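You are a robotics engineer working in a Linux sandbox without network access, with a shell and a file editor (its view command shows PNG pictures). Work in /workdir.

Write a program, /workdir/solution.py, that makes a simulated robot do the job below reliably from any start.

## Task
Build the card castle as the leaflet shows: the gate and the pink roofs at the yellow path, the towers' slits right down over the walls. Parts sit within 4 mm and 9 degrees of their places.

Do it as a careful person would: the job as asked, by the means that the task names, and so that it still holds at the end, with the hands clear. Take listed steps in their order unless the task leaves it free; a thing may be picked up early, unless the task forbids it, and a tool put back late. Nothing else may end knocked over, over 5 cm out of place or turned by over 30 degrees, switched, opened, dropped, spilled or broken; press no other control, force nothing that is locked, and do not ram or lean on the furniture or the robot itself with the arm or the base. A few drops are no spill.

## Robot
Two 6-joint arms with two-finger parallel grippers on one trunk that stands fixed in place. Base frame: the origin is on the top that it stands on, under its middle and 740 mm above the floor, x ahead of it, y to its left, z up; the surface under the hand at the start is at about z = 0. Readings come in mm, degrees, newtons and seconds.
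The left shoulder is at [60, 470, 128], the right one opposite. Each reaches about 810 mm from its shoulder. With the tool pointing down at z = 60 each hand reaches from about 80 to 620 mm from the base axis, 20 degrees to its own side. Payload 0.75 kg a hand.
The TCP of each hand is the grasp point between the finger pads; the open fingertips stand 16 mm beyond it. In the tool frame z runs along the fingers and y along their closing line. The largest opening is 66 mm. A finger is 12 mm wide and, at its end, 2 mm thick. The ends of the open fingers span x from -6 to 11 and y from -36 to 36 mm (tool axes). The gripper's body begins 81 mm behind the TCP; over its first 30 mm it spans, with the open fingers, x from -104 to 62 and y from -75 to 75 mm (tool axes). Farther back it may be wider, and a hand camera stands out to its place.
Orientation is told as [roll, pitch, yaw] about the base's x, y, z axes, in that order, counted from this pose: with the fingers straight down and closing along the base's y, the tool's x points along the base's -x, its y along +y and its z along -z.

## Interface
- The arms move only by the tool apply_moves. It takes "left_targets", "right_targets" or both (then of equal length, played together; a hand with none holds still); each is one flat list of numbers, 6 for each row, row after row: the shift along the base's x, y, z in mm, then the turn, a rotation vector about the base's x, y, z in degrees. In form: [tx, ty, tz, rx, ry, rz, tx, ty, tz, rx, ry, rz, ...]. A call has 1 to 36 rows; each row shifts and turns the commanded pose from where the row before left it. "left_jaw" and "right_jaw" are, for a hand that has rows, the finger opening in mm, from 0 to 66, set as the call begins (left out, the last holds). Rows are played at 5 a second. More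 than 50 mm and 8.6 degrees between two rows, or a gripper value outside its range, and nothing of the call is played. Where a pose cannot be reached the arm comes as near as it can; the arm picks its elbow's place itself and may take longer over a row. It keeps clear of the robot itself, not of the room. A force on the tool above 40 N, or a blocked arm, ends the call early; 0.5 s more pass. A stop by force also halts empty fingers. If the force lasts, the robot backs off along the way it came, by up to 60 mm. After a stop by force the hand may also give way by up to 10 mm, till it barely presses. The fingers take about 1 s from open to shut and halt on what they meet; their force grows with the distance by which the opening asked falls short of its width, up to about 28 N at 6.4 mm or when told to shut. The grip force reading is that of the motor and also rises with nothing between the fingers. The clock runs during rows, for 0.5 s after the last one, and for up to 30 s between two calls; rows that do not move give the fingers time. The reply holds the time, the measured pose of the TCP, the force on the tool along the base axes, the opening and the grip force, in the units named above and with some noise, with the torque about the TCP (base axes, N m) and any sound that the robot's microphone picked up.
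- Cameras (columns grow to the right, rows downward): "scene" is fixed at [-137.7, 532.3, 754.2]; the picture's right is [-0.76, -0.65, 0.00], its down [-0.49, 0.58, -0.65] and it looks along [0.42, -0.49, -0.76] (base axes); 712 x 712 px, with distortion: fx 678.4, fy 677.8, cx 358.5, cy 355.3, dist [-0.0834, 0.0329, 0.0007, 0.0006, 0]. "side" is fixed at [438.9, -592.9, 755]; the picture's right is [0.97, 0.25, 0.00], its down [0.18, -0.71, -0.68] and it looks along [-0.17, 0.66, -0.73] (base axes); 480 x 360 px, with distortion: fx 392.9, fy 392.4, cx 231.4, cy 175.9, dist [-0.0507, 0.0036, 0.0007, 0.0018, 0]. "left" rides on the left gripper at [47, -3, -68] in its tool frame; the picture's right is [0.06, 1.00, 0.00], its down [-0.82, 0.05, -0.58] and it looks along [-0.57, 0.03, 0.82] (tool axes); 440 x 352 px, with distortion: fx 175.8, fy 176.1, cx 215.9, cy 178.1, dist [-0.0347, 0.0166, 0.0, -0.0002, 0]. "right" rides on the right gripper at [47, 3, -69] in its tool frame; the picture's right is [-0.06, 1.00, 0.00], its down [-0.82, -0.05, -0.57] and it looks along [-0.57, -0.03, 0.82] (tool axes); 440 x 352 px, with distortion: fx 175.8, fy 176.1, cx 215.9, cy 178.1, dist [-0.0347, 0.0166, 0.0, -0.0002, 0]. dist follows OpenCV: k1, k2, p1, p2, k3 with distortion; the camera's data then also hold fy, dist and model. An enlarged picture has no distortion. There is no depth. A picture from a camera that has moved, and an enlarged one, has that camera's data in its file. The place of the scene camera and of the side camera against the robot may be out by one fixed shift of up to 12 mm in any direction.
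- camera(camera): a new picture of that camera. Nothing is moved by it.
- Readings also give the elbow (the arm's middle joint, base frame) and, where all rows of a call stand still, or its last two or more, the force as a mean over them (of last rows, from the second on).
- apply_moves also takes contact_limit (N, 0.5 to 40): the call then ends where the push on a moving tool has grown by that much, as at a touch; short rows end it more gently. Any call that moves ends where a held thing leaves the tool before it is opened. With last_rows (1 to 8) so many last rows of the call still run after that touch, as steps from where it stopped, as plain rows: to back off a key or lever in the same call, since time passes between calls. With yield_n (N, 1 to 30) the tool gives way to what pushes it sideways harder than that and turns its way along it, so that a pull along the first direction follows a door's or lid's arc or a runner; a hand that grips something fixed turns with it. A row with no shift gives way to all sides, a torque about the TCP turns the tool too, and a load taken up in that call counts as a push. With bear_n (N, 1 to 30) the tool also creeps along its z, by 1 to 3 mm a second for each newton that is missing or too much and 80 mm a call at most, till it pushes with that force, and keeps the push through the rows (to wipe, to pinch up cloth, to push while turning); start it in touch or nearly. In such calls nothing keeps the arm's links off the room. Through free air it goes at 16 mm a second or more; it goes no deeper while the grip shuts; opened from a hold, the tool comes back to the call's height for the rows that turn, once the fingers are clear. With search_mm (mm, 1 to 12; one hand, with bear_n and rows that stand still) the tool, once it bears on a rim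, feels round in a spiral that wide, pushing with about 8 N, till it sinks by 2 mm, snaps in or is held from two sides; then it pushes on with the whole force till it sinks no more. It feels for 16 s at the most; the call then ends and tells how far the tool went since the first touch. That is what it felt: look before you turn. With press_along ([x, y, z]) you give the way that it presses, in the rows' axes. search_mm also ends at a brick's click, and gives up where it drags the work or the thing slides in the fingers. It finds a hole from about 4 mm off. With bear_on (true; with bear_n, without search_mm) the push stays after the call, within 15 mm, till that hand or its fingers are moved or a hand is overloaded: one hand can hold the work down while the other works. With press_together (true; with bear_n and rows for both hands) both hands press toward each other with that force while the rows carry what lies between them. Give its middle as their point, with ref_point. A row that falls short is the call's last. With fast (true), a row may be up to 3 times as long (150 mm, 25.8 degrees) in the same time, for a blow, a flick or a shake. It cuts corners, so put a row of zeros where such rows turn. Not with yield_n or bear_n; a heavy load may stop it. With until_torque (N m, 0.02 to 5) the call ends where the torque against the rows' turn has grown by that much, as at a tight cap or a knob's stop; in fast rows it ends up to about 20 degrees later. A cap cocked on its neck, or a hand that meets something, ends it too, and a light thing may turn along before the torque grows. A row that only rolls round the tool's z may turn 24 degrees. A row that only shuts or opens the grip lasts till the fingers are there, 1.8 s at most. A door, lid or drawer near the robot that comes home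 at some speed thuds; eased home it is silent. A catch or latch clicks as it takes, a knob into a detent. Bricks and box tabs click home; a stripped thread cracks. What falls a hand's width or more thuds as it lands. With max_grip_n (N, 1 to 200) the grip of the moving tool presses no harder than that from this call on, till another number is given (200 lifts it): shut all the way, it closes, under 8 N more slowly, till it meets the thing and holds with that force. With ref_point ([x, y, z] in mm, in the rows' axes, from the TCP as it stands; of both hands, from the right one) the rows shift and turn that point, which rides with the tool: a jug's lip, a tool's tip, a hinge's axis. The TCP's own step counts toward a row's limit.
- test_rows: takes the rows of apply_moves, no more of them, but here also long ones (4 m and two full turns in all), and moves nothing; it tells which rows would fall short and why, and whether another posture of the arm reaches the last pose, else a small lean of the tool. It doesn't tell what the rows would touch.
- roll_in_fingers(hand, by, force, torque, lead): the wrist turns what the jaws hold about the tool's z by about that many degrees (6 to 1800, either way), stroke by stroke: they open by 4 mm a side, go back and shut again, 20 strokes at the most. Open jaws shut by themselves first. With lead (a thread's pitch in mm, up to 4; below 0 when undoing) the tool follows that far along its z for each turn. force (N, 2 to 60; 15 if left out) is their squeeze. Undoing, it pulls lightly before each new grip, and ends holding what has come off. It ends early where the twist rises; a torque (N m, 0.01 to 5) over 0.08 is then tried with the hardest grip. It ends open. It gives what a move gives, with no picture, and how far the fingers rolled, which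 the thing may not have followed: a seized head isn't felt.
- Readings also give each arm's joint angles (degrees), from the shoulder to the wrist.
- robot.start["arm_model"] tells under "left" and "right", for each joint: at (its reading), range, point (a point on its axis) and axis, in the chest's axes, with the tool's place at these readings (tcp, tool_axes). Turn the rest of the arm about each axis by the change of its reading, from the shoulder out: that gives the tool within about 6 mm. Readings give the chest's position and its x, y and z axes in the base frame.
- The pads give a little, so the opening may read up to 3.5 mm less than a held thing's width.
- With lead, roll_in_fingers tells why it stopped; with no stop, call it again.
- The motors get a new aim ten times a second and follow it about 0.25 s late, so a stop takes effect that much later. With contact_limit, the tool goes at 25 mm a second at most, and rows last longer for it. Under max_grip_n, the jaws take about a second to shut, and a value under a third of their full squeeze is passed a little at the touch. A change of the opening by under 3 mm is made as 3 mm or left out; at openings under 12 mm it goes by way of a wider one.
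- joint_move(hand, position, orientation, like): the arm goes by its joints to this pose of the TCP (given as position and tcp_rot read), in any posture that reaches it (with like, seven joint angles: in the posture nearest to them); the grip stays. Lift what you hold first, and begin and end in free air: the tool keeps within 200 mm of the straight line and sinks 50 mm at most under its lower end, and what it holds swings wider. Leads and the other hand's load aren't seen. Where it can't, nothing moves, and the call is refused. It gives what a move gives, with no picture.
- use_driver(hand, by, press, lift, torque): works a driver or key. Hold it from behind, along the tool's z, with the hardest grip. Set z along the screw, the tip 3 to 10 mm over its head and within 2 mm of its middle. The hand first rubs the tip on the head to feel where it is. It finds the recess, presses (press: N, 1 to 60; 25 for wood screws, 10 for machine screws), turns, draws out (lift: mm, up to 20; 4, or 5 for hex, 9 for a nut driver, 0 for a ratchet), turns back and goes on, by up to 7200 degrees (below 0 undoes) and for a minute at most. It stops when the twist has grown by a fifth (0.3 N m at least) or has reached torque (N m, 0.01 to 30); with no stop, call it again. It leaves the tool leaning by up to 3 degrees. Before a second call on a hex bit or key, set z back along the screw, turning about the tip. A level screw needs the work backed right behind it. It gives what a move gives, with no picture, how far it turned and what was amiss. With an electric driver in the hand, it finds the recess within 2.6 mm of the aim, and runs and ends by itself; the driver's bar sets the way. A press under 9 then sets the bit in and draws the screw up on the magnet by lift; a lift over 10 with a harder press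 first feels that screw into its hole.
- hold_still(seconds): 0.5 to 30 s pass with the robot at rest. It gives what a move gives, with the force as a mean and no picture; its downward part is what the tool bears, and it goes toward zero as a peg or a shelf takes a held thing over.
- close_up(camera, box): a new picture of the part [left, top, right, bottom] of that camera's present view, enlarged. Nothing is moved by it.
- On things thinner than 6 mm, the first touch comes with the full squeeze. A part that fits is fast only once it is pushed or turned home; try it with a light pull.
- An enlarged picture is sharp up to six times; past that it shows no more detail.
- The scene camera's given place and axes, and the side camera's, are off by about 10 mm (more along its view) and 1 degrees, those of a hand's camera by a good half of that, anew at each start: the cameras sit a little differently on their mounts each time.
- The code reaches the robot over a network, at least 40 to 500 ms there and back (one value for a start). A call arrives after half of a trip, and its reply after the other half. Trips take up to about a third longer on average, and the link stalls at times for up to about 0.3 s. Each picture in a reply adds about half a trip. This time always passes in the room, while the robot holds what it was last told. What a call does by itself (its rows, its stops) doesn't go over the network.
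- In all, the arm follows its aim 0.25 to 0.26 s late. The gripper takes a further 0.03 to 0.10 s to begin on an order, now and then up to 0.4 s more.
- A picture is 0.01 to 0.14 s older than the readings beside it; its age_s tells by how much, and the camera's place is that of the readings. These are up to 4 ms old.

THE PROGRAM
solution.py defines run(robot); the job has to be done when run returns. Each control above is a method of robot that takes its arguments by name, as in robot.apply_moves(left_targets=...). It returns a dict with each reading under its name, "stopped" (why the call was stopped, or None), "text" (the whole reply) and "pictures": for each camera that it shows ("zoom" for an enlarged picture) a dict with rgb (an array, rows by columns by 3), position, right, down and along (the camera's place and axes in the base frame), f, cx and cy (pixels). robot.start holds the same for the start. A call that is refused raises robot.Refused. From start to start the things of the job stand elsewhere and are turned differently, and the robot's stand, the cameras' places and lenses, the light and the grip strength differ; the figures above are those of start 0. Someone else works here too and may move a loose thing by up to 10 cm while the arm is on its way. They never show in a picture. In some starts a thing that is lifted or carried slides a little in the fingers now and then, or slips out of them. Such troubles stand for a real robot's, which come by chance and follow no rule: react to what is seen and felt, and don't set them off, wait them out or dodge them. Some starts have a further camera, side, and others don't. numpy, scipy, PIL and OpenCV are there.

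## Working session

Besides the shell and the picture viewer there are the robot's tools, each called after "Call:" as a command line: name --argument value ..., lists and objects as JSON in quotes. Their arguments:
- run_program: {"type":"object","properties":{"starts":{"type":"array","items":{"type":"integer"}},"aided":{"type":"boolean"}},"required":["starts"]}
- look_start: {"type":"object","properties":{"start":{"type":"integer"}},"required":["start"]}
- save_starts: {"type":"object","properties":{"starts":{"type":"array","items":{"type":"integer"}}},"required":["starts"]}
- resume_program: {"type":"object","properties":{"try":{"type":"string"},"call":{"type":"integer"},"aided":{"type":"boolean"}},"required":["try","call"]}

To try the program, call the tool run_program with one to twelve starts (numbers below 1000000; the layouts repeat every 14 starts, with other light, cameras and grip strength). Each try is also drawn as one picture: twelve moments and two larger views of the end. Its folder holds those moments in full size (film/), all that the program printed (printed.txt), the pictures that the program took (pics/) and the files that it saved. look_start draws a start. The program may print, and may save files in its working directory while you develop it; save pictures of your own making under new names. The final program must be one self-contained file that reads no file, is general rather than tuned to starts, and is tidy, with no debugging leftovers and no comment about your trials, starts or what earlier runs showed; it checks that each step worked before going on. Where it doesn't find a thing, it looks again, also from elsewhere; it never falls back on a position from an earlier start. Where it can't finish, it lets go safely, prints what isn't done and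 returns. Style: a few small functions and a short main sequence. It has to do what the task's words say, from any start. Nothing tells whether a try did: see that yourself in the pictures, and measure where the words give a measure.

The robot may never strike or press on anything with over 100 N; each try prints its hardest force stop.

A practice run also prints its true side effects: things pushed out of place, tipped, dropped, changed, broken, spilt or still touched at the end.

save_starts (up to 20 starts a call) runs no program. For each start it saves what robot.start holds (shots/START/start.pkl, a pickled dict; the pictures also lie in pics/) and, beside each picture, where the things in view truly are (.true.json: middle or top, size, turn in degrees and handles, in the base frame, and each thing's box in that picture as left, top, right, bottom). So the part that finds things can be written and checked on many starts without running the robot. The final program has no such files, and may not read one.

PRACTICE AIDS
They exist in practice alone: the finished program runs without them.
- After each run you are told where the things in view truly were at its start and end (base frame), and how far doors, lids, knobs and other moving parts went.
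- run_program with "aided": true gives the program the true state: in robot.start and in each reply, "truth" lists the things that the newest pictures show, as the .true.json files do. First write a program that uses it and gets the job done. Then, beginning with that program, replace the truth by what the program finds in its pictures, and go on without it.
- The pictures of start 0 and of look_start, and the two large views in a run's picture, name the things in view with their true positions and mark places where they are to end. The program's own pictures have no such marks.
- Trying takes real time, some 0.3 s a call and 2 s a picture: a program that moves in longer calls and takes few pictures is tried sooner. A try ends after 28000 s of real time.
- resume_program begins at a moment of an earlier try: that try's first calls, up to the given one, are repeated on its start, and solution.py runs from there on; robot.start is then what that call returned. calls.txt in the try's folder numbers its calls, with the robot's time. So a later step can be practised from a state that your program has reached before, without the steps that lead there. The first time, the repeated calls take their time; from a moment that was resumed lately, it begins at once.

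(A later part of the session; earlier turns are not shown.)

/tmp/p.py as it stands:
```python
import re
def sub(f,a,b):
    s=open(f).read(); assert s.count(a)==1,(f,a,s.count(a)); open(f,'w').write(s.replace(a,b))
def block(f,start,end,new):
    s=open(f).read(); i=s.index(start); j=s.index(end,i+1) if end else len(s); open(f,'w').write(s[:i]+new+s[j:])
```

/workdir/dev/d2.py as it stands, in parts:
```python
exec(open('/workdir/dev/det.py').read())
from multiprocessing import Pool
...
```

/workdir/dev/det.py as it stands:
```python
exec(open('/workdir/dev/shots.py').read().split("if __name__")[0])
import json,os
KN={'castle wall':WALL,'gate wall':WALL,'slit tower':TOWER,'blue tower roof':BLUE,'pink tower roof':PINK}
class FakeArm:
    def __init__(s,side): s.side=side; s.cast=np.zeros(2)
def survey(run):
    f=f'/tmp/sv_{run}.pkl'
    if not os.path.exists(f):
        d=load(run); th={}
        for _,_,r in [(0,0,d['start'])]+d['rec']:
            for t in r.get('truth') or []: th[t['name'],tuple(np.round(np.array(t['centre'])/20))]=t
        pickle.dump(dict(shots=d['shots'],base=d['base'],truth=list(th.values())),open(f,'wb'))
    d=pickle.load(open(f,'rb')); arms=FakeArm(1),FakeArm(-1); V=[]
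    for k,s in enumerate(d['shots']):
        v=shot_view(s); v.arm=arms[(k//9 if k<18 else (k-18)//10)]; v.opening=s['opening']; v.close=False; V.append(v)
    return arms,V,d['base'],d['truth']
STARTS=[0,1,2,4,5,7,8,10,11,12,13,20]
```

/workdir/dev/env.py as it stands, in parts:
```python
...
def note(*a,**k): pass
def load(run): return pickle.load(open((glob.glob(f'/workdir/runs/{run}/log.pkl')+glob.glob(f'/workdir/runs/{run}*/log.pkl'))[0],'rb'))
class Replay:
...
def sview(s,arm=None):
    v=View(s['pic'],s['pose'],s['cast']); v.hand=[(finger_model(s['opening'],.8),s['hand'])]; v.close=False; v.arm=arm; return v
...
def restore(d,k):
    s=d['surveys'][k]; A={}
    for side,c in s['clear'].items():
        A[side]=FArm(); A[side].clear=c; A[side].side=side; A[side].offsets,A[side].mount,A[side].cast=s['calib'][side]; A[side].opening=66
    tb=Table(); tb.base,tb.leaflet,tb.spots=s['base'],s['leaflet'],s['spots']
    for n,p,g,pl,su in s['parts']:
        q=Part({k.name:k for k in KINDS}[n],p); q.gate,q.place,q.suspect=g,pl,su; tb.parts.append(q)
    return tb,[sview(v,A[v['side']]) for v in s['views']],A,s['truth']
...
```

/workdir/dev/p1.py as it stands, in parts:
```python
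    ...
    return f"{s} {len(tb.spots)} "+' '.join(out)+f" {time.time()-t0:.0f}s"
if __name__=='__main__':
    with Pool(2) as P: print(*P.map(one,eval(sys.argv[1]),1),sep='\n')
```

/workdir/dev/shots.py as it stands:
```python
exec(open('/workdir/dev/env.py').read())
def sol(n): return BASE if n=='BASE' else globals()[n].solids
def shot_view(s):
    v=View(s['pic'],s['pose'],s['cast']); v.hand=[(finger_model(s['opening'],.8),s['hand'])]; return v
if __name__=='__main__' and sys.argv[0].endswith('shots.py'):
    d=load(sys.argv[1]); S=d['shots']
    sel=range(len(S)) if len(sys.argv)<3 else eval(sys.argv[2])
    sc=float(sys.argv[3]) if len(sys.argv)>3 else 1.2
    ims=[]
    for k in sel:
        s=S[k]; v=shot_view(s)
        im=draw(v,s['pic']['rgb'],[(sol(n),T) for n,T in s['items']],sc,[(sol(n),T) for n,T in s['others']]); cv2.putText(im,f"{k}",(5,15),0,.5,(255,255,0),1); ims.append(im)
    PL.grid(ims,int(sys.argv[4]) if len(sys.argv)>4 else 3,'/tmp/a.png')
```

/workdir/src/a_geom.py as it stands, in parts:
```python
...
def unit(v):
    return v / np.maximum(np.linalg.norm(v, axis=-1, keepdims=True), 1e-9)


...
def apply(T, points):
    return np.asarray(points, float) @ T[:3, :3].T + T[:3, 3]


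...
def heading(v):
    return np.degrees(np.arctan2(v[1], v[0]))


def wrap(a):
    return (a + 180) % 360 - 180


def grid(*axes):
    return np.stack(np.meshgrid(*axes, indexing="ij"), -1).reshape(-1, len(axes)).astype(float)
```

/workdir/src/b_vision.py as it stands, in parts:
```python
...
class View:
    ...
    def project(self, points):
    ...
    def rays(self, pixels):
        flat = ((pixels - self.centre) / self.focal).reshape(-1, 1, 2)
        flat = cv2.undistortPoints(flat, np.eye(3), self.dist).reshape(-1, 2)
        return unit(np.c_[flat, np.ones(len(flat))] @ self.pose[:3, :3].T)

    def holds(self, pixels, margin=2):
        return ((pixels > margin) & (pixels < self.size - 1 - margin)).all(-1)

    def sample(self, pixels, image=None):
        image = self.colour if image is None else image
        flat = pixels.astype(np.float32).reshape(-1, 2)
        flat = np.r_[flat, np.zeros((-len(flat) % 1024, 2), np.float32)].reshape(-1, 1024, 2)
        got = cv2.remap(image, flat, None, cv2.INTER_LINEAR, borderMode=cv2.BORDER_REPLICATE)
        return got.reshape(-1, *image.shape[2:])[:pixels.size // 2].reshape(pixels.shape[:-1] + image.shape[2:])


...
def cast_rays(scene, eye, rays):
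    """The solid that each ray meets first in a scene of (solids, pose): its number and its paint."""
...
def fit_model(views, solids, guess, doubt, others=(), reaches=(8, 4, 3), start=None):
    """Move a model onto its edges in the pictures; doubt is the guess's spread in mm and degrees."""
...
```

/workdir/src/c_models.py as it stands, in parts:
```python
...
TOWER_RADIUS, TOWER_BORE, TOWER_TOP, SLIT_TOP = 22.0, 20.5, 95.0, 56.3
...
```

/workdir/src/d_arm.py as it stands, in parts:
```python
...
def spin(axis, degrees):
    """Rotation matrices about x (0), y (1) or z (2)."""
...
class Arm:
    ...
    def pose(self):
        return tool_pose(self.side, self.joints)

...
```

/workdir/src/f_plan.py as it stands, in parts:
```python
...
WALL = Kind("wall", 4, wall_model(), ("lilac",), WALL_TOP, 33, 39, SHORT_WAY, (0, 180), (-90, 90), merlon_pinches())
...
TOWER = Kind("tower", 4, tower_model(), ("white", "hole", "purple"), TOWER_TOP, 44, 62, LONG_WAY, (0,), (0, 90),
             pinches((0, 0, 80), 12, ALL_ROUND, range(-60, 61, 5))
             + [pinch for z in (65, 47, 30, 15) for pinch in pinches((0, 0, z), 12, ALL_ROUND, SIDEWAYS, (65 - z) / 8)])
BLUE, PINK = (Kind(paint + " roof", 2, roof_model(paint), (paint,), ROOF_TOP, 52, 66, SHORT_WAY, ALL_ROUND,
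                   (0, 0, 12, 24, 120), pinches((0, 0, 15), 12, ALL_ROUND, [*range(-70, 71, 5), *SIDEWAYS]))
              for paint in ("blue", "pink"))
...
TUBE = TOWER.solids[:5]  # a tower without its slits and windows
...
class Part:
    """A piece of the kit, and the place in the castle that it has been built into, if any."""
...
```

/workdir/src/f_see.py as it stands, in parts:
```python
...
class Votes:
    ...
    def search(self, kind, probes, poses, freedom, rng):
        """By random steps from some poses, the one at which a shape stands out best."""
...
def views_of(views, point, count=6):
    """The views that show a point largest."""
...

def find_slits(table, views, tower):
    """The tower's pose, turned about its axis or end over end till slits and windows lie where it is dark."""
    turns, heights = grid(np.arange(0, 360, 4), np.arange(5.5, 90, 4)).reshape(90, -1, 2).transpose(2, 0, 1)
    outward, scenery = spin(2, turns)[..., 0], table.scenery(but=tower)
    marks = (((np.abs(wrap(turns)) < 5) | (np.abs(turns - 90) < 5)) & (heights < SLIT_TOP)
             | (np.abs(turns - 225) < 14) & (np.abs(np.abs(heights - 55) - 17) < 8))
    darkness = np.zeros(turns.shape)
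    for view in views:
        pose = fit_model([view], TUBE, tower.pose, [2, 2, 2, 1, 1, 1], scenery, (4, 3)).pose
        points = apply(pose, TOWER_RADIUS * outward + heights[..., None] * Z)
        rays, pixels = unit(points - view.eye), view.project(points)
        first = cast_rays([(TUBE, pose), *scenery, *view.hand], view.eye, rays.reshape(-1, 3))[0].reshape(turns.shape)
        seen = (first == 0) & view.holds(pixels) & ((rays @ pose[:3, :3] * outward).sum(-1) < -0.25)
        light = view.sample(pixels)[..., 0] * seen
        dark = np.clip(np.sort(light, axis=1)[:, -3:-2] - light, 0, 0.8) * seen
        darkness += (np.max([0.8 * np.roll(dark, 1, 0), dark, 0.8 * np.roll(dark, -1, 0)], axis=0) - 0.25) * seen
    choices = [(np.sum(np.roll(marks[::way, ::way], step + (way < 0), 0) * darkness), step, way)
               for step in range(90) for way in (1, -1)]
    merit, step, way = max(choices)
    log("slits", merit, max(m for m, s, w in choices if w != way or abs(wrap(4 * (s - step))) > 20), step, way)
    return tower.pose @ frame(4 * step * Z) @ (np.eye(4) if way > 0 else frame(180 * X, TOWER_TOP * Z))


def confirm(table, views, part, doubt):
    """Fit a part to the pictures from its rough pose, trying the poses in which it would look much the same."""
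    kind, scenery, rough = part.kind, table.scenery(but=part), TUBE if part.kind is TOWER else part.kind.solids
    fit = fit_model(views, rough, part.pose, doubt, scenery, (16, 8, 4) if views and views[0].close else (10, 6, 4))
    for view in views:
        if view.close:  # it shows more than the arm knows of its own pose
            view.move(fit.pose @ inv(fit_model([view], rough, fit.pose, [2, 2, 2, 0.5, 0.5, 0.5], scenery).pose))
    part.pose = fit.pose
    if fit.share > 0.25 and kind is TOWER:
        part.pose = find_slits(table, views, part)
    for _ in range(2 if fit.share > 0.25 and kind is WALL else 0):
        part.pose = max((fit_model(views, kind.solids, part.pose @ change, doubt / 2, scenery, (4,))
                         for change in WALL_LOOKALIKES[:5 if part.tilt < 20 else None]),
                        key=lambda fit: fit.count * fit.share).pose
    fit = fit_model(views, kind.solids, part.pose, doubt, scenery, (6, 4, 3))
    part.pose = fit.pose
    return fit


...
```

```bash
cd /workdir; cat > dev/calls.py <<'E'
exec(open('/workdir/dev/env.py').read())
d=load(sys.argv[1])
for k in eval(sys.argv[2]):
    n,kw,r=d['rec'][k]; h='left' if 'left_targets' in kw else 'right'
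    if n!='apply_moves': print(k,n); continue
    print(k,h[0],len(kw[h+'_targets'])//6,{a:b for a,b in kw.items() if 'targets' not in a},r[h+'_position'],r[h+'_tcp_rot'],r[h+'_joint angles'],r[h+'_gripper_width'],'F',r[h+'_force'],(r['stopped'] or ''),' | '.join(l for l in r['text'].split('\n') if 'reach' in l or 'short' in l or 'sound' in l)[:400])
E
python3 dev/calls.py 021_start13 "[612,613,614,740,741,742]"; python3 dev/calls.py 021_start2 "[721,722,723]"; python3 dev/calls.py 021_start13 "range(673,690)"; grep -A8 "460 == move" runs/021_start13/log.txt | cut -c1-200
```

```text
612 close_up
613 r 7 {} [-0.5, -296.9, 50.0] [-1.4, -36.3, 179.2] [71.0, -16.1, 0.0, 153.8, 40.7, 60.8, -134.0] 65.5 F [1.0, 0.5, 2.1]  right hand out of reach, approached as far as the arm can: row 7 (row 7: the arm would meet the robot's body; short by 5.0 mm and 0.0 degrees)
614 l 3 {'left_jaw': 66.0} [315.1, 290.0, 293.0] [-0.3, -28.4, -123.1] [18.2, -6.3, 0.0, 89.4, 28.1, 103.4, -100.0] 65.8 F [0.6, -0.3, 0.6]  
740 close_up
741 r 6 {} [-3.5, -304.9, 72.5] [-1.0, -35.6, -175.0] [72.9, -20.3, 0.0, 150.8, 36.0, 68.0, -131.2] 65.5 F [0.3, 0.3, 3.5]  right hand out of reach, approached as far as the arm can: row 3 (row 3: the arm would meet the robot's body; short by 5.0 mm and 0.0 degrees)
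742 l 3 {'left_jaw': 66.0} [317.7, 287.8, 284.5] [-1.9, -28.8, -122.2] [18.4, -5.1, 0.0, 89.9, 28.1, 103.1, -99.8] 65.8 F [-2.0, -0.2, -0.4]  
721 close_up
722 r 15 {'right_jaw': 66.0} [34.0, -331.1, 106.9] [4.9, -28.4, -166.8] [70.7, -25.7, 0.0, 144.0, 20.9, 82.6, -130.4] 65.9 F [0.4, 0.8, 1.4]  right hand out of reach, approached as far as the arm can: row 15 (row 15: the arm would meet the robot's body; short by 20.0 mm and 0.0 degrees)
723 l 3 {'left_jaw': 66.0} [314.7, 274.0, 297.3] [-1.2, -32.3, -117.3] [18.6, -6.4, 0.0, 90.0, 32.3, 101.2, -94.0] 65.9 F [-0.4, 0.4, -0.9]  
673 close_up
674 r 6 {} [-0.7, -298.0, 46.7] [-1.5, -36.6, -175.6] [71.7, -13.3, 0.0, 152.4, 39.3, 61.8, -137.8] 65.5 F [-0.3, 1.0, 3.1]  
675 close_up
676 r 2 {} [-1.6, -299.0, 42.8] [-1.1, -35.6, -176.3] [72.6, -13.3, 0.0, 152.9, 39.2, 60.4, -136.8] 65.5 F [1.7, 2.8, 0.0]  
677 r 2 {} [-1.2, -299.3, 41.8] [-1.1, -35.3, -176.0] [72.8, -13.3, 0.0, 153.0, 39.0, 60.0, -136.8] 65.5 F [0.1, -0.3, 1.5]  
678 r 3 {} [-1.3, -299.4, 41.7] [-1.1, -35.3, -176.1] [72.8, -13.3, 0.0, 153.1, 39.0, 60.0, -136.8] 65.5 F [0.0, -0.6, 1.0]  
679 r 4 {} [-1.3, -299.5, 41.6] [-1.1, -35.3, -176.1] [72.8, -13.3, 0.0, 153.1, 39.0, 60.0, -136.8] 65.5 F [0.1, 0.1, 2.1]  
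680 r 6 {} [-1.3, -299.7, 41.5] [-1.1, -35.3, -176.1] [72.8, -13.3, 0.0, 153.1, 39.0, 60.0, -136.9] 65.5 F [-0.2, -0.5, 2.2]  
681 l 3 {'left_jaw': 66.0} [318.2, 287.5, 284.6] [-1.9, -28.4, -122.4] [18.6, -5.0, 0.0, 89.6, 27.8, 103.1, -99.8] 65.8 F [-2.3, 0.7, -0.7]  
682 l 1 {} [318.2, 287.5, 284.6] [-1.9, -28.4, -122.4] [18.6, -5.0, 0.0, 89.6, 27.8, 103.1, -99.8] 65.8 F [-0.8, 0.7, 0.1]  
683 r 3 {'right_jaw': 66.0} [-1.4, -299.9, 41.1] [-1.0, -35.3, -176.1] [72.8, -13.3, 0.0, 153.1, 39.0, 59.9, -136.9] 65.5 F [0.4, -0.2, 1.5]  
684 r 14 {} [-4.3, -291.1, 121.3] [-1.5, -37.0, -175.2] [73.1, -24.6, 0.0, 143.5, 35.6, 77.7, -124.2] 65.5 F [-0.2, 0.7, -4.4]  
685 r 13 {'right_jaw': 66.0} [339.2, -264.3, 276.7] [-2.6, -29.9, 121.8] [19.8, -2.8, 0.0, 89.2, 30.0, 96.6, -98.7] 65.5 F [-4.1, -1.3, -3.9]  
686 close_up
687 close_up
688 l 19 {'left_jaw': 66.0} [267.5, 451.0, 303.4] [-2.0, 2.5, -0.6] [3.2, -25.1, 0.0, 100.1, 2.2, 107.4, 3.3] 65.8 F [3.1, -0.7, 2.1]  
689 r 18 {'right_jaw': 66.0} [292.2, -438.6, 302.2] [2.4, -0.9, 0.1] [5.8, -22.6, 0.0, 98.4, 2.3, 103.1, 6.2] 65.5 F [4.7, 1.4, 2.5]  
  460 == move blue roof [  -3. -310.   41.] 11 [252.  24.  97.] right 0.57 -35.0 672
  461 refit blue roof [-0.05  0.07 -0.35  0.04 -0.04 -0.31] 0.93 [136, 135, 134] #388
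  462 refit blue roof [-0.29 -0.08 -0.23  0.07 -0.77  0.06] 0.87 [123] #389
  463 !! TROUBLE the fingers met something 681
  466 base [ 1.6  -0.02  1.61 -0.09 -0.02 -0.38] 0.75 172 #390
  466 base [ 0.05  0.12  0.13  0.   -0.02 -0.  ] 0.77 172 #391
  466 base [-2.07 -0.4   0.    0.91 -0.44  0.21] 0.8 164 #392
  466 refit blue roof [-0.04  0.07 -0.03 -0.1   0.21  0.03] 0.86 [216] #393 #394
  466    built blue roof 10 [-0.01 -0.24  0.09 -0.03  0.65  0.03] ([248.0, -102.0, 130.0], -57.0, 0)
```

```bash
cd /workdir; awk '/297 == move/,/365 !!/' runs/021_start0/log.txt | grep -v " base \[" | cut -c1-140 | head -90
```

```text
  297 == move tower [ 128. -329.   56.] 4 [154.  15.  13.] right 0.01 -20.0 405
  299 refit tower [-0.82 -0.3  -2.5   0.27 -0.14  0.04] 0.83 [232, 232, 234] #226
  299 refit tower [0.12 0.12 0.17 0.05 0.05 0.67] 0.74 [215] #227
  302 gripped 42.9 5.6 [-0.61  0.21  1.59  0.34  0.02 -0.15]
  304 refit tower [ 1.81  0.68 -0.13  0.12 -0.17  0.39] 0.67 [188] #228
  306 refit tower [ 0.14 -0.01 -0.12  0.01 -0.01  0.69] 0.66 [184] #229
  306 refit gate [ 0.39  0.76 -0.04 -0.71  0.25  0.11] 0.6 [56] #231
  306 refit wall [ 0.52  0.8   0.1  -0.4   0.16 -0.45] 0.84 [61] #232
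  306 offset [-1.63  0.51  0.  ]
  309 refit tower [-0.02 -0.03  0.02 -0.01  0.01  0.15] 0.68 [190] #234
  309   insert 68 [ 2.06  0.2   0.03 -0.06 -0.06  0.11] 42.9
  310 refit tower [-0.02 -0.03 -0.02 -0.03 -0.    0.13] 0.66 [186] #236
  310   insert 62 [ 2.62  1.61  0.85 -0.09  0.21 -0.48] 42.9
  311 refit tower [-0.02 -0.04  0.01 -0.02 -0.    0.12] 0.65 [183] #238
  311   insert 57 [ 2.02 -1.35 -2.17 -0.45  0.11 -0.18] 42.9
  312 refit tower [ 1.83 -0.89  0.08 -0.67 -1.41  0.2 ] 0.66 [186] #240
  312   insert 53 [ 2.6  -0.79 -1.14  0.15  1.02 -0.36] 42.9
  313 refit tower [ 2.53 -1.22  0.3  -0.93 -1.96  0.26] 0.65 [185] #242
  313   insert 50 [ 1.44 -0.14 -3.74  0.54  1.76 -0.42] 42.9
  315 refit tower [ 2.44 -1.37  1.14 -1.14 -2.05  0.75] 0.68 [194] #244
  315   insert 50 [ 0.32  0.2  -3.58  0.8   2.1  -0.88] 42.9
  316 refit tower [ 1.91 -1.04  0.24 -1.74 -3.08  0.35] 0.36 [105] #246
  316   insert 50 [ 2.38 -0.87  0.22 -0.02  0.08 -0.13] 42.5
  317 refit tower [ 1.57 -1.27  3.77 -1.62 -1.96  2.79] 0.67 [176] #247
  319 refit tower [ 0.02  0.01  0.01  0.02 -0.02  0.3 ] 0.68 [183] #248
  320 refit gate [-0.44 -0.5   0.21  0.97 -0.31  0.09] 0.88 [82] #250
  320 refit wall [-0.25 -0.5  -0.04  0.44 -0.24  0.41] 0.4 [26] #251
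  320 offset [-1.63 -0.31  0.  ]
  322 refit tower [-0.01 -0.01  0.01 -0.01 -0.   -0.02] 0.71 [190] #253
  322   insert 68 [ 2.63 -0.34 -0.55 -0.02 -0.12 -0.17] 42.5
  323 refit tower [-0.01  0.01 -0.01 -0.01 -0.   -0.12] 0.71 [198] #255
  323   insert 62 [-0.03 -1.28 -1.51 -0.22  0.06  0.08] 42.5
  324 refit tower [-0.02 -0.02  0.04  0.    0.04  0.08] 0.7 [192] #257
  324   insert 57 [ 0.37 -0.34  1.83  0.16 -0.19  0.23] 42.5
  325 refit tower [ 1.3  -1.28  1.53 -1.89 -2.31 -1.77] 0.56 [149] #259
  325   insert 53 [ 2.94  0.26 -0.12  1.85  1.72  1.96] 42.5
  326 refit tower [-0.03 -1.19  2.14 -1.61 -1.05 -1.1 ] 0.29 [77] #261
  326   insert 50 [ 4.5  -0.93 -0.57 -0.02 -0.32 -0.08] 42.5
  328 refit tower [ 2.27 -1.98  2.46 -2.2  -2.69 -1.59] 0.41 [107] #262
  331 refit tower [ 4.92 -3.78  2.99 -3.42 -4.33  0.67] 0.75 [2, 3, 7] #263
  334 refit tower [-0.01  0.01  0.02  0.06 -0.03  0.11] 0.69 [213] #264
  334 refit gate [ 0.58  0.38 -0.12  0.08  0.58 -0.46] 0.91 [75] #266
  334 refit wall [ 0.57 -0.52 -0.31  0.54  0.22  0.41] 0.87 [53] #267
  334 offset [-0.13  1.32  0.  ]
  336 refit tower [ 0.    0.02 -0.05 -0.   -0.04 -0.05] 0.69 [209] #269
  336   insert 68 [ 2.25 -0.51 -0.63 -0.07 -0.2   0.44] 42.5
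  338 refit tower [ 0.    0.01 -0.05 -0.04 -0.02 -0.16] 0.7 [210] #271
  338   insert 62 [ 0.08 -0.27 -0.16 -0.19  0.39  0.57] 42.5
  339 refit tower [ 0.02  0.01 -0.05  0.   -0.01 -0.18] 0.7 [212] #273
  339   insert 57 [ 1.76  1.52 -0.6   0.3   0.09  0.14] 42.5
  340 refit tower [ 0.35 -0.16 -0.01 -0.16 -0.29 -0.25] 0.69 [211] #275
  340   insert 53 [ 2.5  -0.61 -1.97 -0.    0.12  0.19] 42.5
  342 refit tower [ 1.49 -1.14  1.49 -1.85 -2.55 -1.9 ] 0.56 [157] #277
  342   insert 50 [ 4.63 -1.27 -3.55  1.28  2.13  1.6 ] 42.5
  343 refit tower [ 1.22 -1.06  1.97 -1.66 -2.24 -0.98] 0.61 [179] #279
  343   insert 50 [ 3.75  0.47 -3.77  1.56  2.18  0.47] 42.5
  345 refit tower [ 1.5  -1.18  2.88 -1.37 -1.76 -0.12] 0.73 [220] #281
  345   insert 50 [ 1.25 -0.89 -4.3   1.02  1.87 -0.13] 42.5
  347 refit tower [-0.79  0.49  3.16 -0.01  0.14  0.3 ] 0.73 [221] #282
  348 refit tower [-0.05  0.14 -0.09  0.03 -0.05 -0.29] 0.71 [212] #283
  349 refit gate [-0.29  0.02  0.18  0.27 -0.23 -0.06] 0.9 [75] #285
  349 refit wall [ 0.06 -0.18 -0.04  0.06  0.11  0.17] 0.92 [58] #286
  349 offset [0.3  0.88 0.  ]
  351 refit tower [ 0.12 -0.12 -4.94  0.04  0.06  0.27] 0.74 [227] #288
  351   insert 68 [ 2.13  1.37  5.98  0.06 -0.12 -0.66] 42.5
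  352 refit tower [ 0.13 -0.09 -4.87  0.09  0.07  0.35] 0.72 [221] #290
  352   insert 62 [ 2.33 -0.14  2.5  -0.47 -0.19 -0.71] 42.5
  353 refit tower [ 0.19 -0.08 -4.9  -0.02 -0.01  0.06] 0.72 [228] #292
  353   insert 57 [ 0.37 -0.84  1.73 -0.62  0.02 -0.09] 42.5
  354 refit tower [ 2.33 -2.03 -0.73 -3.05 -4.06 -1.31] 0.57 [166] #294
  354   insert 53 [ 2.79 -0.14 -0.23  2.71  3.76  0.9 ] 42.5
  356 refit tower [ 3.09 -2.47 -0.52 -3.2  -4.43 -0.61] 0.55 [163] #295
  357 refit tower [ 2.04 -1.07  0.31 -0.26 -0.51  0.64] 0.62 [180] #296
  358 refit gate [ 0.01  0.06  0.07 -0.03 -0.05  0.  ] 0.93 [62] #298
  358 refit wall [ 0.14  0.25  0.02 -0.1  -0.12 -0.14] 0.89 [47] #299
  358 offset [-0.22  0.84  0.  ]
  360 refit tower [ 0.12  0.03  0.01  0.07 -0.1   0.16] 0.67 [194] #301
  360   insert 68 [ 2.2   0.61 -0.64 -0.    0.08 -0.13] 42.5
  361 refit tower [ 0.11 -0.01  0.02  0.06 -0.1   0.33] 0.66 [192] #303
  361   insert 62 [ 1.91 -0.05 -2.98 -0.4  -0.02 -0.4 ] 42.5
  362 refit tower [ 0.06  0.03  0.02  0.08 -0.08  0.3 ] 0.66 [190] #305
  362   insert 57 [-0.35  0.67  0.31 -0.12  0.12 -0.2 ] 42.5
  364 refit tower [ 2.24 -1.74  0.02 -2.42 -3.36 -1.62] 0.46 [124] #307
  364   insert 53 [ 4.7  -1.06 -0.77 -0.21 -0.23 -0.18] 42.5
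  365 refit tower [ 3.34 -2.57  0.2  -2.86 -4.16 -0.57] 0.52 [134] #308
  365 !! TROUBLE the tower doesn't go in 519
```

```bash
cd /workdir; awk '/297 == move/,/365 !!/' runs/021_start0/log.txt | cut -c1-100 | grep -E " base \[|insert" | head -32; python3 dev/calls.py 021_start0 "range(421,446)" | cut -c1-150 | grep -v -E "close_up|camera"; python3 dev/shots.py 021_start0 "[238,240,242,244,246,257,259,261]" 1
```

```text
  306 base [ 1.01  1.4  -0.06 -0.01 -0.   -0.3 ] 0.67 37 #230
  309 base [ 0.76  1.29 -0.    0.    0.01 -0.21] 0.56 36 #233
  309   insert 68 [ 2.06  0.2   0.03 -0.06 -0.06  0.11] 42.9
  310 base [ 0.9   1.41 -0.06  0.    0.   -0.23] 0.65 42 #235
  310   insert 62 [ 2.62  1.61  0.85 -0.09  0.21 -0.48] 42.9
  311 base [ 0.08  0.26  0.01  0.01  0.   -0.03] 0.61 40 #237
  311   insert 57 [ 2.02 -1.35 -2.17 -0.45  0.11 -0.18] 42.9
  312 base [-0.02  0.04 -0.04  0.    0.   -0.02] 0.57 33 #239
  312   insert 53 [ 2.6  -0.79 -1.14  0.15  1.02 -0.36] 42.9
  313 base [ 0.2   0.1  -0.14  0.   -0.   -0.05] 0.47 28 #241
  313   insert 50 [ 1.44 -0.14 -3.74  0.54  1.76 -0.42] 42.9
  314 base [ 0.29  0.12 -0.09  0.   -0.   -0.01] 0.5 33 #243
  315   insert 50 [ 0.32  0.2  -3.58  0.8   2.1  -0.88] 42.9
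  316 base [ 0.06  0.34  0.04  0.01  0.01 -0.  ] 0.55 38 #245
  316   insert 50 [ 2.38 -0.87  0.22 -0.02  0.08 -0.13] 42.5
  319 base [ 0.24  0.07 -0.06 -0.   -0.   -0.06] 0.65 28 #249
  322 base [ 0.15  0.4  -0.08  0.   -0.01 -0.03] 0.69 33 #252
  322   insert 68 [ 2.63 -0.34 -0.55 -0.02 -0.12 -0.17] 42.5
  323 base [ 0.19  0.33  0.03  0.    0.   -0.11] 0.69 33 #254
  323   insert 62 [-0.03 -1.28 -1.51 -0.22  0.06  0.08] 42.5
  324 base [ 0.05  0.15  0.02  0.    0.   -0.14] 0.47 27 #256
  324   insert 57 [ 0.37 -0.34  1.83  0.16 -0.19  0.23] 42.5
  325 base [-0.31  0.18 -0.06 -0.   -0.   -0.07] 0.68 32 #258
  325   insert 53 [ 2.94  0.26 -0.12  1.85  1.72  1.96] 42.5
  326 base [ 0.04  0.28 -0.07 -0.   -0.   -0.08] 0.54 26 #260
  326   insert 50 [ 4.5  -0.93 -0.57 -0.02 -0.32 -0.08] 42.5
  334 base [ 0.47  0.36 -0.02  0.   -0.   -0.04] 1.0 19 #265
  336 base [-0.26  0.47  0.08  0.    0.   -0.01] 1.0 20 #268
  336   insert 68 [ 2.25 -0.51 -0.63 -0.07 -0.2   0.44] 42.5
  338 base [ 0.18  0.08 -0.02  0.   -0.   -0.01] 0.87 20 #270
  338   insert 62 [ 0.08 -0.27 -0.16 -0.19  0.39  0.57] 42.5
  339 base [ 0.02  0.12 -0.    0.    0.    0.  ] 0.79 19 #272
423 r 3 {} [149.6, 15.1, 165.2] [1.2, -17.0, 149.6] [72.8, 25.1, 0.0, 68.3, 16.9, 84.0, -78.5] 42.9 F [-2.4, -4.7, -1.2]  
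424 r 1 {} [153.0, 14.7, 164.2] [1.2, -17.1, 149.0] [72.4, 25.1, 0.0, 68.6, 17.0, 83.7, -78.3] 42.9 F [3.0, 6.8, 1.0]  
425 r 1 {} [151.7, 14.4, 164.8] [1.3, -17.1, 148.9] [72.5, 25.0, 0.0, 68.7, 17.0, 83.8, -78.1] 42.9 F [0.6, 2.2, -3.0]  
426 r 1 {} [151.4, 14.1, 167.9] [1.3, -17.1, 149.2] [72.5, 25.0, 0.0, 68.1, 17.0, 84.4, -78.2] 42.9 F [-0.3, 0.7, -2.8]  
427 r 1 {} [152.4, 14.8, 168.2] [0.9, -17.2, 149.5] [72.5, 24.9, 0.0, 68.1, 17.0, 84.2, -78.5] 42.9 F [1.7, 6.0, 0.6]  
428 r 1 {} [152.2, 14.6, 166.2] [1.1, -17.1, 149.0] [72.5, 24.9, 0.0, 68.5, 17.0, 83.8, -78.1] 42.9 F [2.5, 7.3, 1.1]  
430 r 5 {} [152.2, 14.7, 159.3] [0.9, -17.0, 149.5] [72.6, 25.0, 0.0, 69.6, 16.8, 82.6, -78.8] 42.9 F [-1.4, -3.7, -0.5]  
432 r 4 {} [152.7, 17.0, 157.1] [0.6, -17.2, 149.3] [72.5, 25.3, 0.0, 69.6, 17.0, 82.0, -78.8] 42.9 F [-1.5, -1.8, 0.2]  
434 r 5 {} [151.0, 17.1, 151.8] [0.9, -17.7, 149.4] [72.5, 25.5, 0.0, 70.4, 17.6, 81.3, -79.3] 42.9 F [0.7, 2.0, 5.4]  
436 r 4 {} [151.0, 16.9, 151.3] [0.9, -17.5, 149.4] [72.6, 25.5, 0.0, 70.5, 17.4, 81.3, -79.2] 42.9 F [-2.5, -1.5, 5.5]  
438 r 4 {} [151.8, 16.8, 150.8] [0.8, -17.2, 149.4] [72.6, 25.5, 0.0, 70.6, 17.1, 81.1, -79.2] 42.9 F [-1.0, 0.5, 6.7]  
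440 r 3 {} [152.5, 16.9, 147.7] [1.0, -17.0, 149.3] [72.6, 25.8, 0.0, 70.5, 17.0, 81.1, -79.2] 42.5 F [-3.1, -5.0, 3.9]  
442 r 10 {} [159.9, 14.9, 169.9] [1.7, -16.3, 148.0] [71.9, 25.9, 0.0, 66.1, 16.3, 85.9, -77.3] 42.5 F [-0.9, 0.1, -2.6]  
444 r 7 {} [158.6, 14.9, 177.1] [0.4, -19.5, 146.2] [71.0, 23.7, 0.0, 68.9, 19.0, 83.1, -76.9] 42.5 F [1.3, 3.2, 0.9]  
```

View /tmp/a.png

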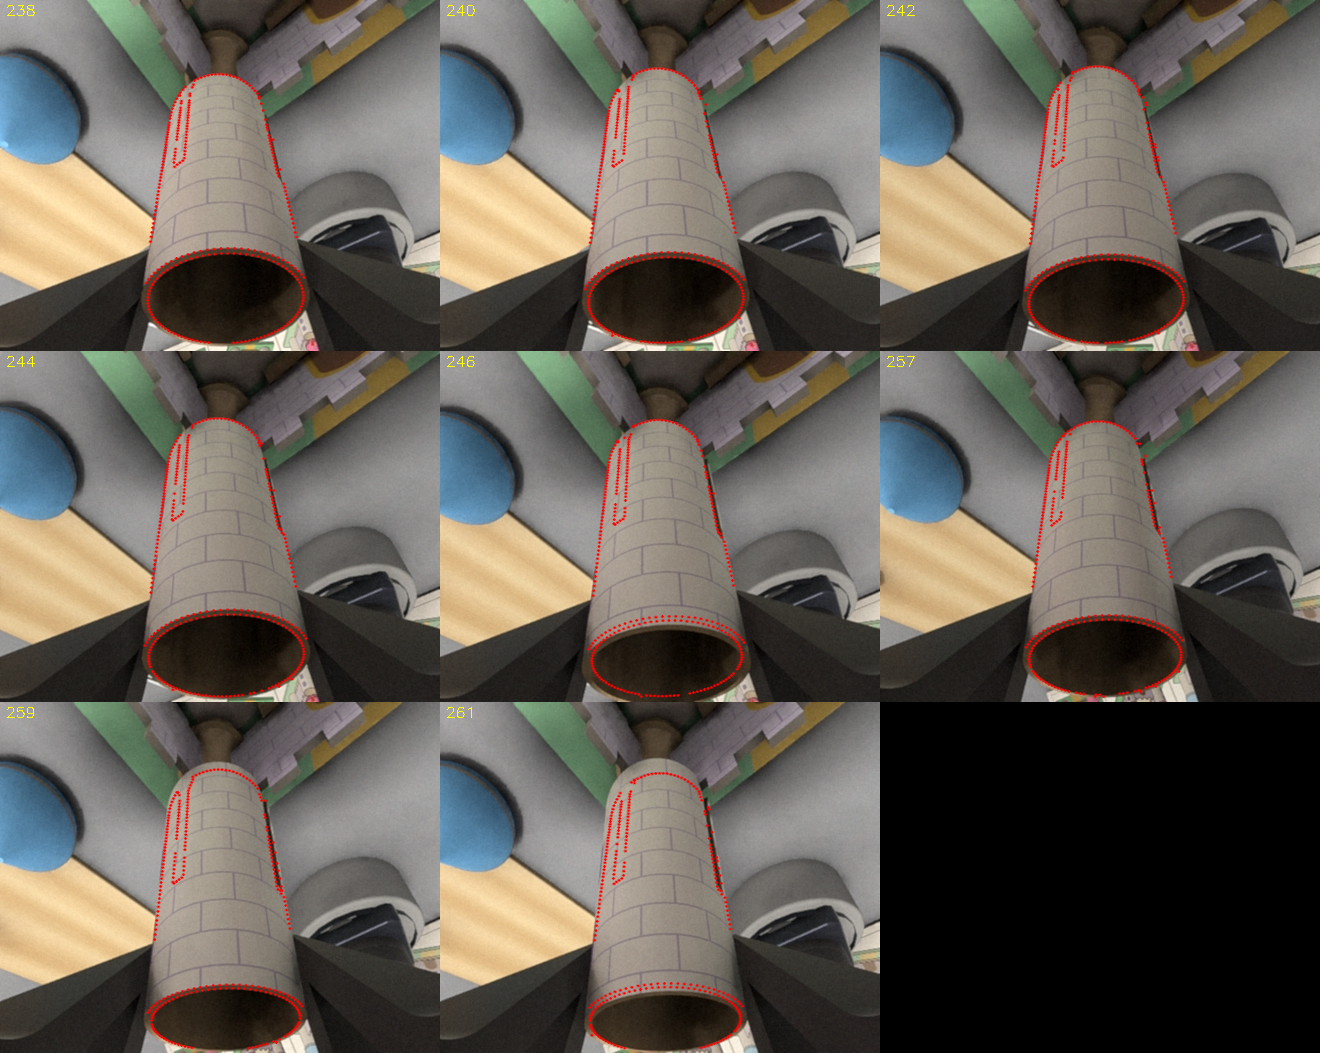

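```bash
cd /workdir; grep -h -E "slits" -A1 runs/021_start0/log.txt | grep -v "^--" | cut -c1-110; python3 dev/shots.py 021_start0 "[9,10,11,325,326,327]" 1
```

```text
  103 slits 12.86 4.23 13 1
  103   found tower [ 160. -216.   55.] 0 0 0.77 252
  104 slits 47.84 6.64 11 1
  104   found tower [111. 293.  52.] 0 0 0.76 312
  105 slits 39.13 11.11 44 1
  105   found tower [ 127. -328.   55.] 0 0 0.89 291
  107 slits -1.43 -7.04 24 1
  107   not tower [-87. -75.  51.] 26 0 0.56 148
  110 slits 84.3 61.67 75 1
  110   found tower [ 15. 194.  25.] 90 0 0.66 364
  124 slits 66.06 18.65 89 1
  124 study tower [ 160. -216.   55.] [-0.1   0.21  0.14  0.13 -0.56  0.33] 0.88 #3 #4 #5
  128 slits 65.46 17.15 0 1
  129 study tower [111. 292.  54.] [ 0.02 -0.48  1.7   0.27  0.02 -0.17] 0.97 #6 #7 #8
  132 slits 47.86 36.67 24 1
  132 study tower [ 128. -329.   56.] [ 0.39 -0.73  0.95  0.16  0.25 90.08] 0.82 #9 #10 #11
  136 slits 60.64 53.09 89 1
  136 study tower [ 14. 195.  22.] [-0.4   0.93 -2.61 -1.21 -0.32 -0.43] 0.71 #12 #13 #14
  416 slits 62.16 11.14 66 1
  416 study tower [  58. -272.   49.] [ -1.67  -1.49   1.87   0.04   0.09 -90.94] 0.86 #325 #326 #327
  546 slits 58.37 8.7 86 1
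  546 study tower [271. 354.  48.] [  0.83   0.22   0.85  -0.04   0.25 -10.6 ] 0.94 #418 #419 #420
```

View /tmp/a.png

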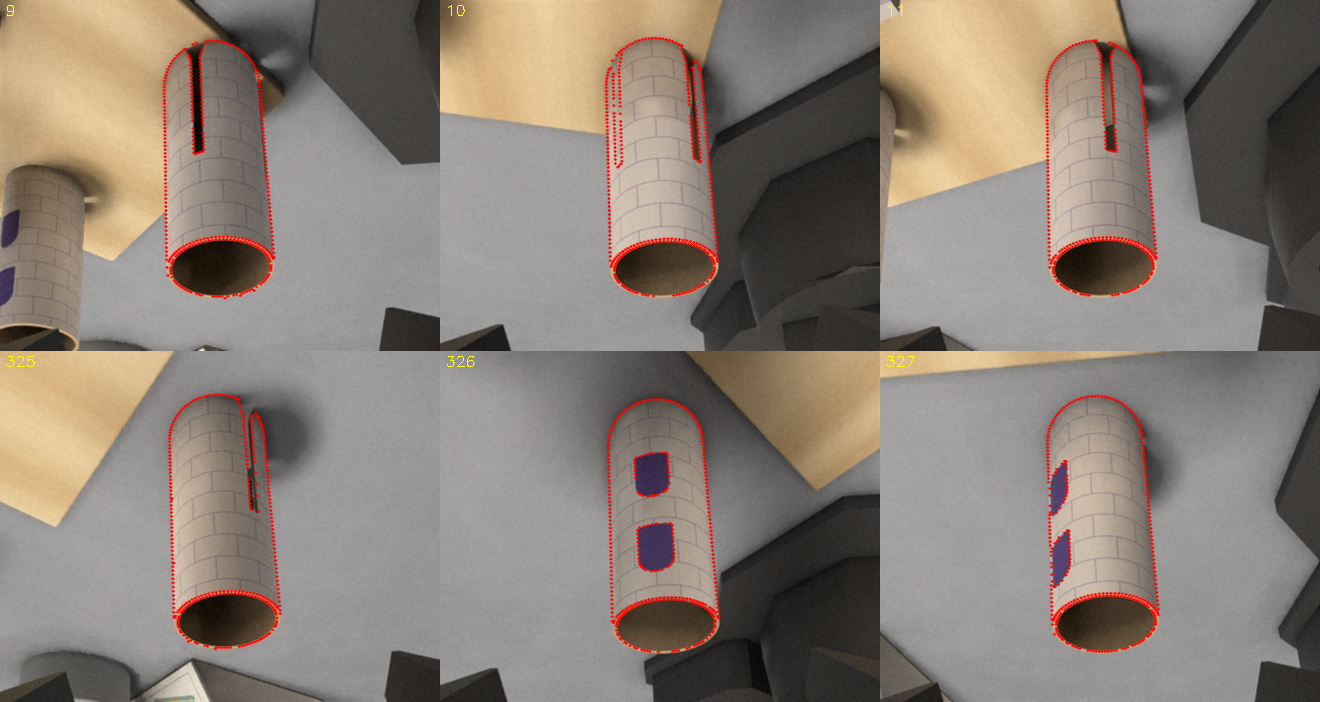

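```bash
cd /workdir; cat > /tmp/e.py <<'E'
exec(open('/tmp/p.py').read())
f='src/f_see.py'
sub(f,"""        seen = (first == 0) & view.holds(pixels) & ((rays @ pose[:3, :3] * outward).sum(-1) < -0.25)
""","""        facing = -(rays @ pose[:3, :3] * outward).sum(-1)
        seen = (first == 0) & view.holds(pixels) & (facing > 0.3)
""")
sub(f,"""        darkness += (np.max([0.8 * np.roll(dark, 1, 0), dark, 0.8 * np.roll(dark, -1, 0)], axis=0) - 0.25) * seen
""","""        dark = np.max([0.8 * np.roll(dark, 1, 0), dark, 0.8 * np.roll(dark, -1, 0)], axis=0)
        darkness += (dark - 0.25) * seen * np.minimum(facing / 0.3 - 1, 1)
""")
E
cp src/f_see.py /tmp/f_see_old.py; python3 /tmp/e.py; cat > dev/t1.py <<'E'
exec(open('/workdir/dev/det.py').read())
import re,io,contextlib
new=find_slits; src=open('/tmp/f_see_old.py').read(); exec(src[src.index('def find_slits'):src.index('def confirm')]); old=find_slits
L=[]
def log(*a): L.append(a)
for run in sys.argv[1:]:
  for dr in sorted(glob.glob(f'/workdir/runs/{run}*')):
    d=load(dr.split('/')[-1]); k=-1
    for line in open(dr+'/log.txt'):
        m=re.search(r'survey (\d+)',line)
        if m: tb,V,A,T=restore(d,int(m.group(1)))
        if 'study tower' in line and '#' in line:
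            S=[d['shots'][int(n)] for n in re.findall(r'#(\d+)',line)]; C=[sview(s) for s in S]
            p=Part(TOWER,S[0]['items'][0][1]); tb.parts=[Part(dict(WALL=WALL,TOWER=TOWER,BLUE=BLUE,PINK=PINK)[n],P) for n,P in S[0]['others'] if n!='BASE']+[p]
            t=min((t for t in S[-1]['truth'] if t['name']=='slit tower'),key=lambda t:np.linalg.norm(t['centre']-p.middle)); out=[]
            far=views_of(V,p.middle)
            for fn,W in ((old,C),(new,C),(new,far),(new,far+C)):
                P=fn(tb,W,p); out.append('%3.0f/%3.0f %4.0f%s'%(L[-1][1],L[-1][2],wrap(heading(P[:3,0])-t['yaw']) if p.tilt<20 else wrap(4*L[-1][3]),'+-'[L[-1][4]<0]))
            print(dr[-11:],'%3.0f'%p.tilt,' | '.join(out))
E
python3 dev/t1.py 020 021
```

```text
/020_start0   0  67/ 18   -0+ |  48/ 15   -0+ |   1/  0   -8+ |  49/ 15   -0+
/020_start0   0  65/ 17    4+ |  55/ 14    4+ |  15/  3   -4+ |  68/ 15    4+
/020_start0   0  52/ 38   90+ |  42/ 29   90+ |  19/  3   -6+ |  46/ 40   -2+
/020_start0  90  62/ 52    0+ |  52/ 50    0+ |  89/ 62    0+ | 141/112    0+
020_start13   0  54/ 16   -1+ |  41/ 13   -1+ |  19/ 14   87+ |  55/  4   -1+
020_start13   0  61/ 11    3+ |  22/  2   -1+ |   9/  2   -1+ |  31/  4   -1+
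020_start13   0  44/ 15   -2+ |  30/ 20   -2+ |   7/  3   -2+ |  36/ 18   -2+
020_start13  89  55/ 44    0+ |  45/ 36    0+ | 103/ 83   92+ | 136/128   92+
/020_start2   1  63/ 13    1+ |  45/  8    1+ |   1/ -0   -3+ |  45/  7    1+
/020_start2   1  39/  2    0+ |  38/  3    0+ |  47/ 11    0+ |  86/ 12    0+
/020_start2  89  69/ 11    0+ |  59/ 10    0+ | 138/ 30    0+ | 196/ 40    0+
/020_start2  76  61/ 40    0+ |  38/ 22    0+ |  89/ 61    0+ | 127/ 83    0+
/020_start7   1  39/  8    0+ |  27/  1    0+ |  65/  3    0+ |  93/  5    0+
/020_start7   1  62/ 13    0+ |  49/ 12    0+ |  28/ 18    0+ |  78/ 29    0+
/020_start7   1  77/ 14    0+ |  65/ 15    4+ |  29/  5    0+ |  93/ 19    0+
/020_start7  90  58/ 41    0+ |  57/ 40    0+ |  55/ 54  -88+ | 111/ 96    0+
/021_start0   0  66/ 18   -1+ |  49/ 16   -1+ |   1/  0   -9+ |  49/ 16   -1+
/021_start0   0  65/ 17    4+ |  55/ 14    4+ |  15/  3   -4+ |  68/ 15    4+
/021_start0   0  52/ 38   90+ |  41/ 29   90+ |  12/  2   -2+ |  44/ 41   90+
/021_start0  90  61/ 51    0+ |  51/ 50    0+ |  90/ 62    0+ | 140/112    0+
/021_start0   0  62/ 11   -1+ |  43/ 10   -1+ |  33/  5   -1+ |  76/ 15   -1+
/021_start0   0  60/ 10   -0+ |  56/ 10   -0+ |  26/ 15   -0+ |  82/ 22   -0+
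021_start13   0  56/ 17   -1+ |  42/ 13   -1+ |  16/ 12   87+ |  54/  1   -1+
021_start13   0  61/ 12    3+ |  23/  2   -1+ |   9/  2   -1+ |  32/  4   -1+
021_start13   0  42/ 12   -2+ |  29/ 17   -2+ |   3/  1    2+ |  32/ 17   -2+
021_start13  89  55/ 44    0+ |  45/ 36    0+ | 103/ 83   92+ | 136/128   92+
/021_start2   1  63/ 13    1+ |  46/  8    1+ |   1/  0   -3+ |  46/  8    1+
/021_start2   1  39/  3    0+ |  38/  3    0+ |  47/ 10    0+ |  85/ 13    0+
/021_start2  76  59/ 38    0+ |  38/ 21    0+ |  92/ 66    0+ | 130/ 86    0+
/021_start2  89  71/ 11    0+ |  58/  9    0+ | 137/ 30    0+ | 195/ 39    0+
/021_start7   1  38/  9    4+ |  27/  1   -0+ |  65/  3   -0+ |  92/  4   -0+
/021_start7   0  61/ 12    0+ |  49/ 11    0+ |  28/ 18    0+ |  78/ 28    0+
/021_start7   1  77/ 14    0+ |  65/ 15    0+ |  28/  4    0+ |  93/ 19    0+
/021_start7  89  58/ 40    0+ |  57/ 40    0+ |  53/ 51  -88+ | 108/ 93    0+
```

```bash
cd /workdir; cat > dev/t2.py <<'E'
exec(open('/workdir/dev/det.py').read())
import re
from PIL import Image
def cases(*runs):
 for run in runs:
  for dr in sorted(glob.glob(f'/workdir/runs/{run}*')):
    d=load(dr.split('/')[-1])
    for line in open(dr+'/log.txt'):
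        m=re.search(r'survey (\d+)',line)
        if m: tb,V,A,T=restore(d,int(m.group(1)))
        if 'study tower' in line and '#' in line:
            S=[d['shots'][int(n)] for n in re.findall(r'#(\d+)',line)]; C=[sview(s) for s in S]
            for v in C: v.close=True
            p=Part(TOWER,S[0]['items'][0][1]); tb.parts=[Part(dict(WALL=WALL,TOWER=TOWER,BLUE=BLUE,PINK=PINK)[n],P) for n,P in S[0]['others'] if n!='BASE']+[p]
            t=min((t for t in S[-1]['truth'] if t['name']=='slit tower'),key=lambda t:np.linalg.norm(t['centre']-p.middle))
            yield dr[-11:],tb,p,C,views_of(V,p.middle),t
if __name__=='__main__':
  rows=[]
  for k,(n,tb,p,C,far,t) in enumerate(cases('021')):
    if k not in (2,3,6,9,17): continue
    turns,heights=grid(np.arange(-90,270,2),np.arange(0,96,1.)).reshape(180,-1,2).transpose(2,0,1); outward=spin(2,turns)[...,0]; row=[]
    for view in C+far[:6]:
        scenery=tb.scenery(but=p); pose=fit_model([view],TUBE,p.pose,[2,2,2,1,1,1],scenery,(4,3)).pose
        points=apply(pose,TOWER_RADIUS*outward+heights[...,None]*Z); rays,pixels=unit(points-view.eye),view.project(points)
        first=cast_rays([(TUBE,pose),*scenery,*view.hand],view.eye,rays.reshape(-1,3))[0].reshape(turns.shape)
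        facing=-(rays@pose[:3,:3]*outward).sum(-1); seen=(first==0)&view.holds(pixels)&(facing>.2)
        im=view.sample(pixels,view.picture['rgb'])*seen[...,None]; im[[45,90,157],:4]=255,0,0; im[-1]=0,0,255
        row.append(np.swapaxes(im,0,1)[::-1])
    rows.append(np.hstack(row+[0*row[0]]*(9-len(row))))
  Image.fromarray(cv2.resize(np.vstack(rows).astype(np.uint8),None,fx=1.2,fy=1.6)).save('/tmp/a.png')
E
python3 dev/t2.py
```

```text
(no output)
```

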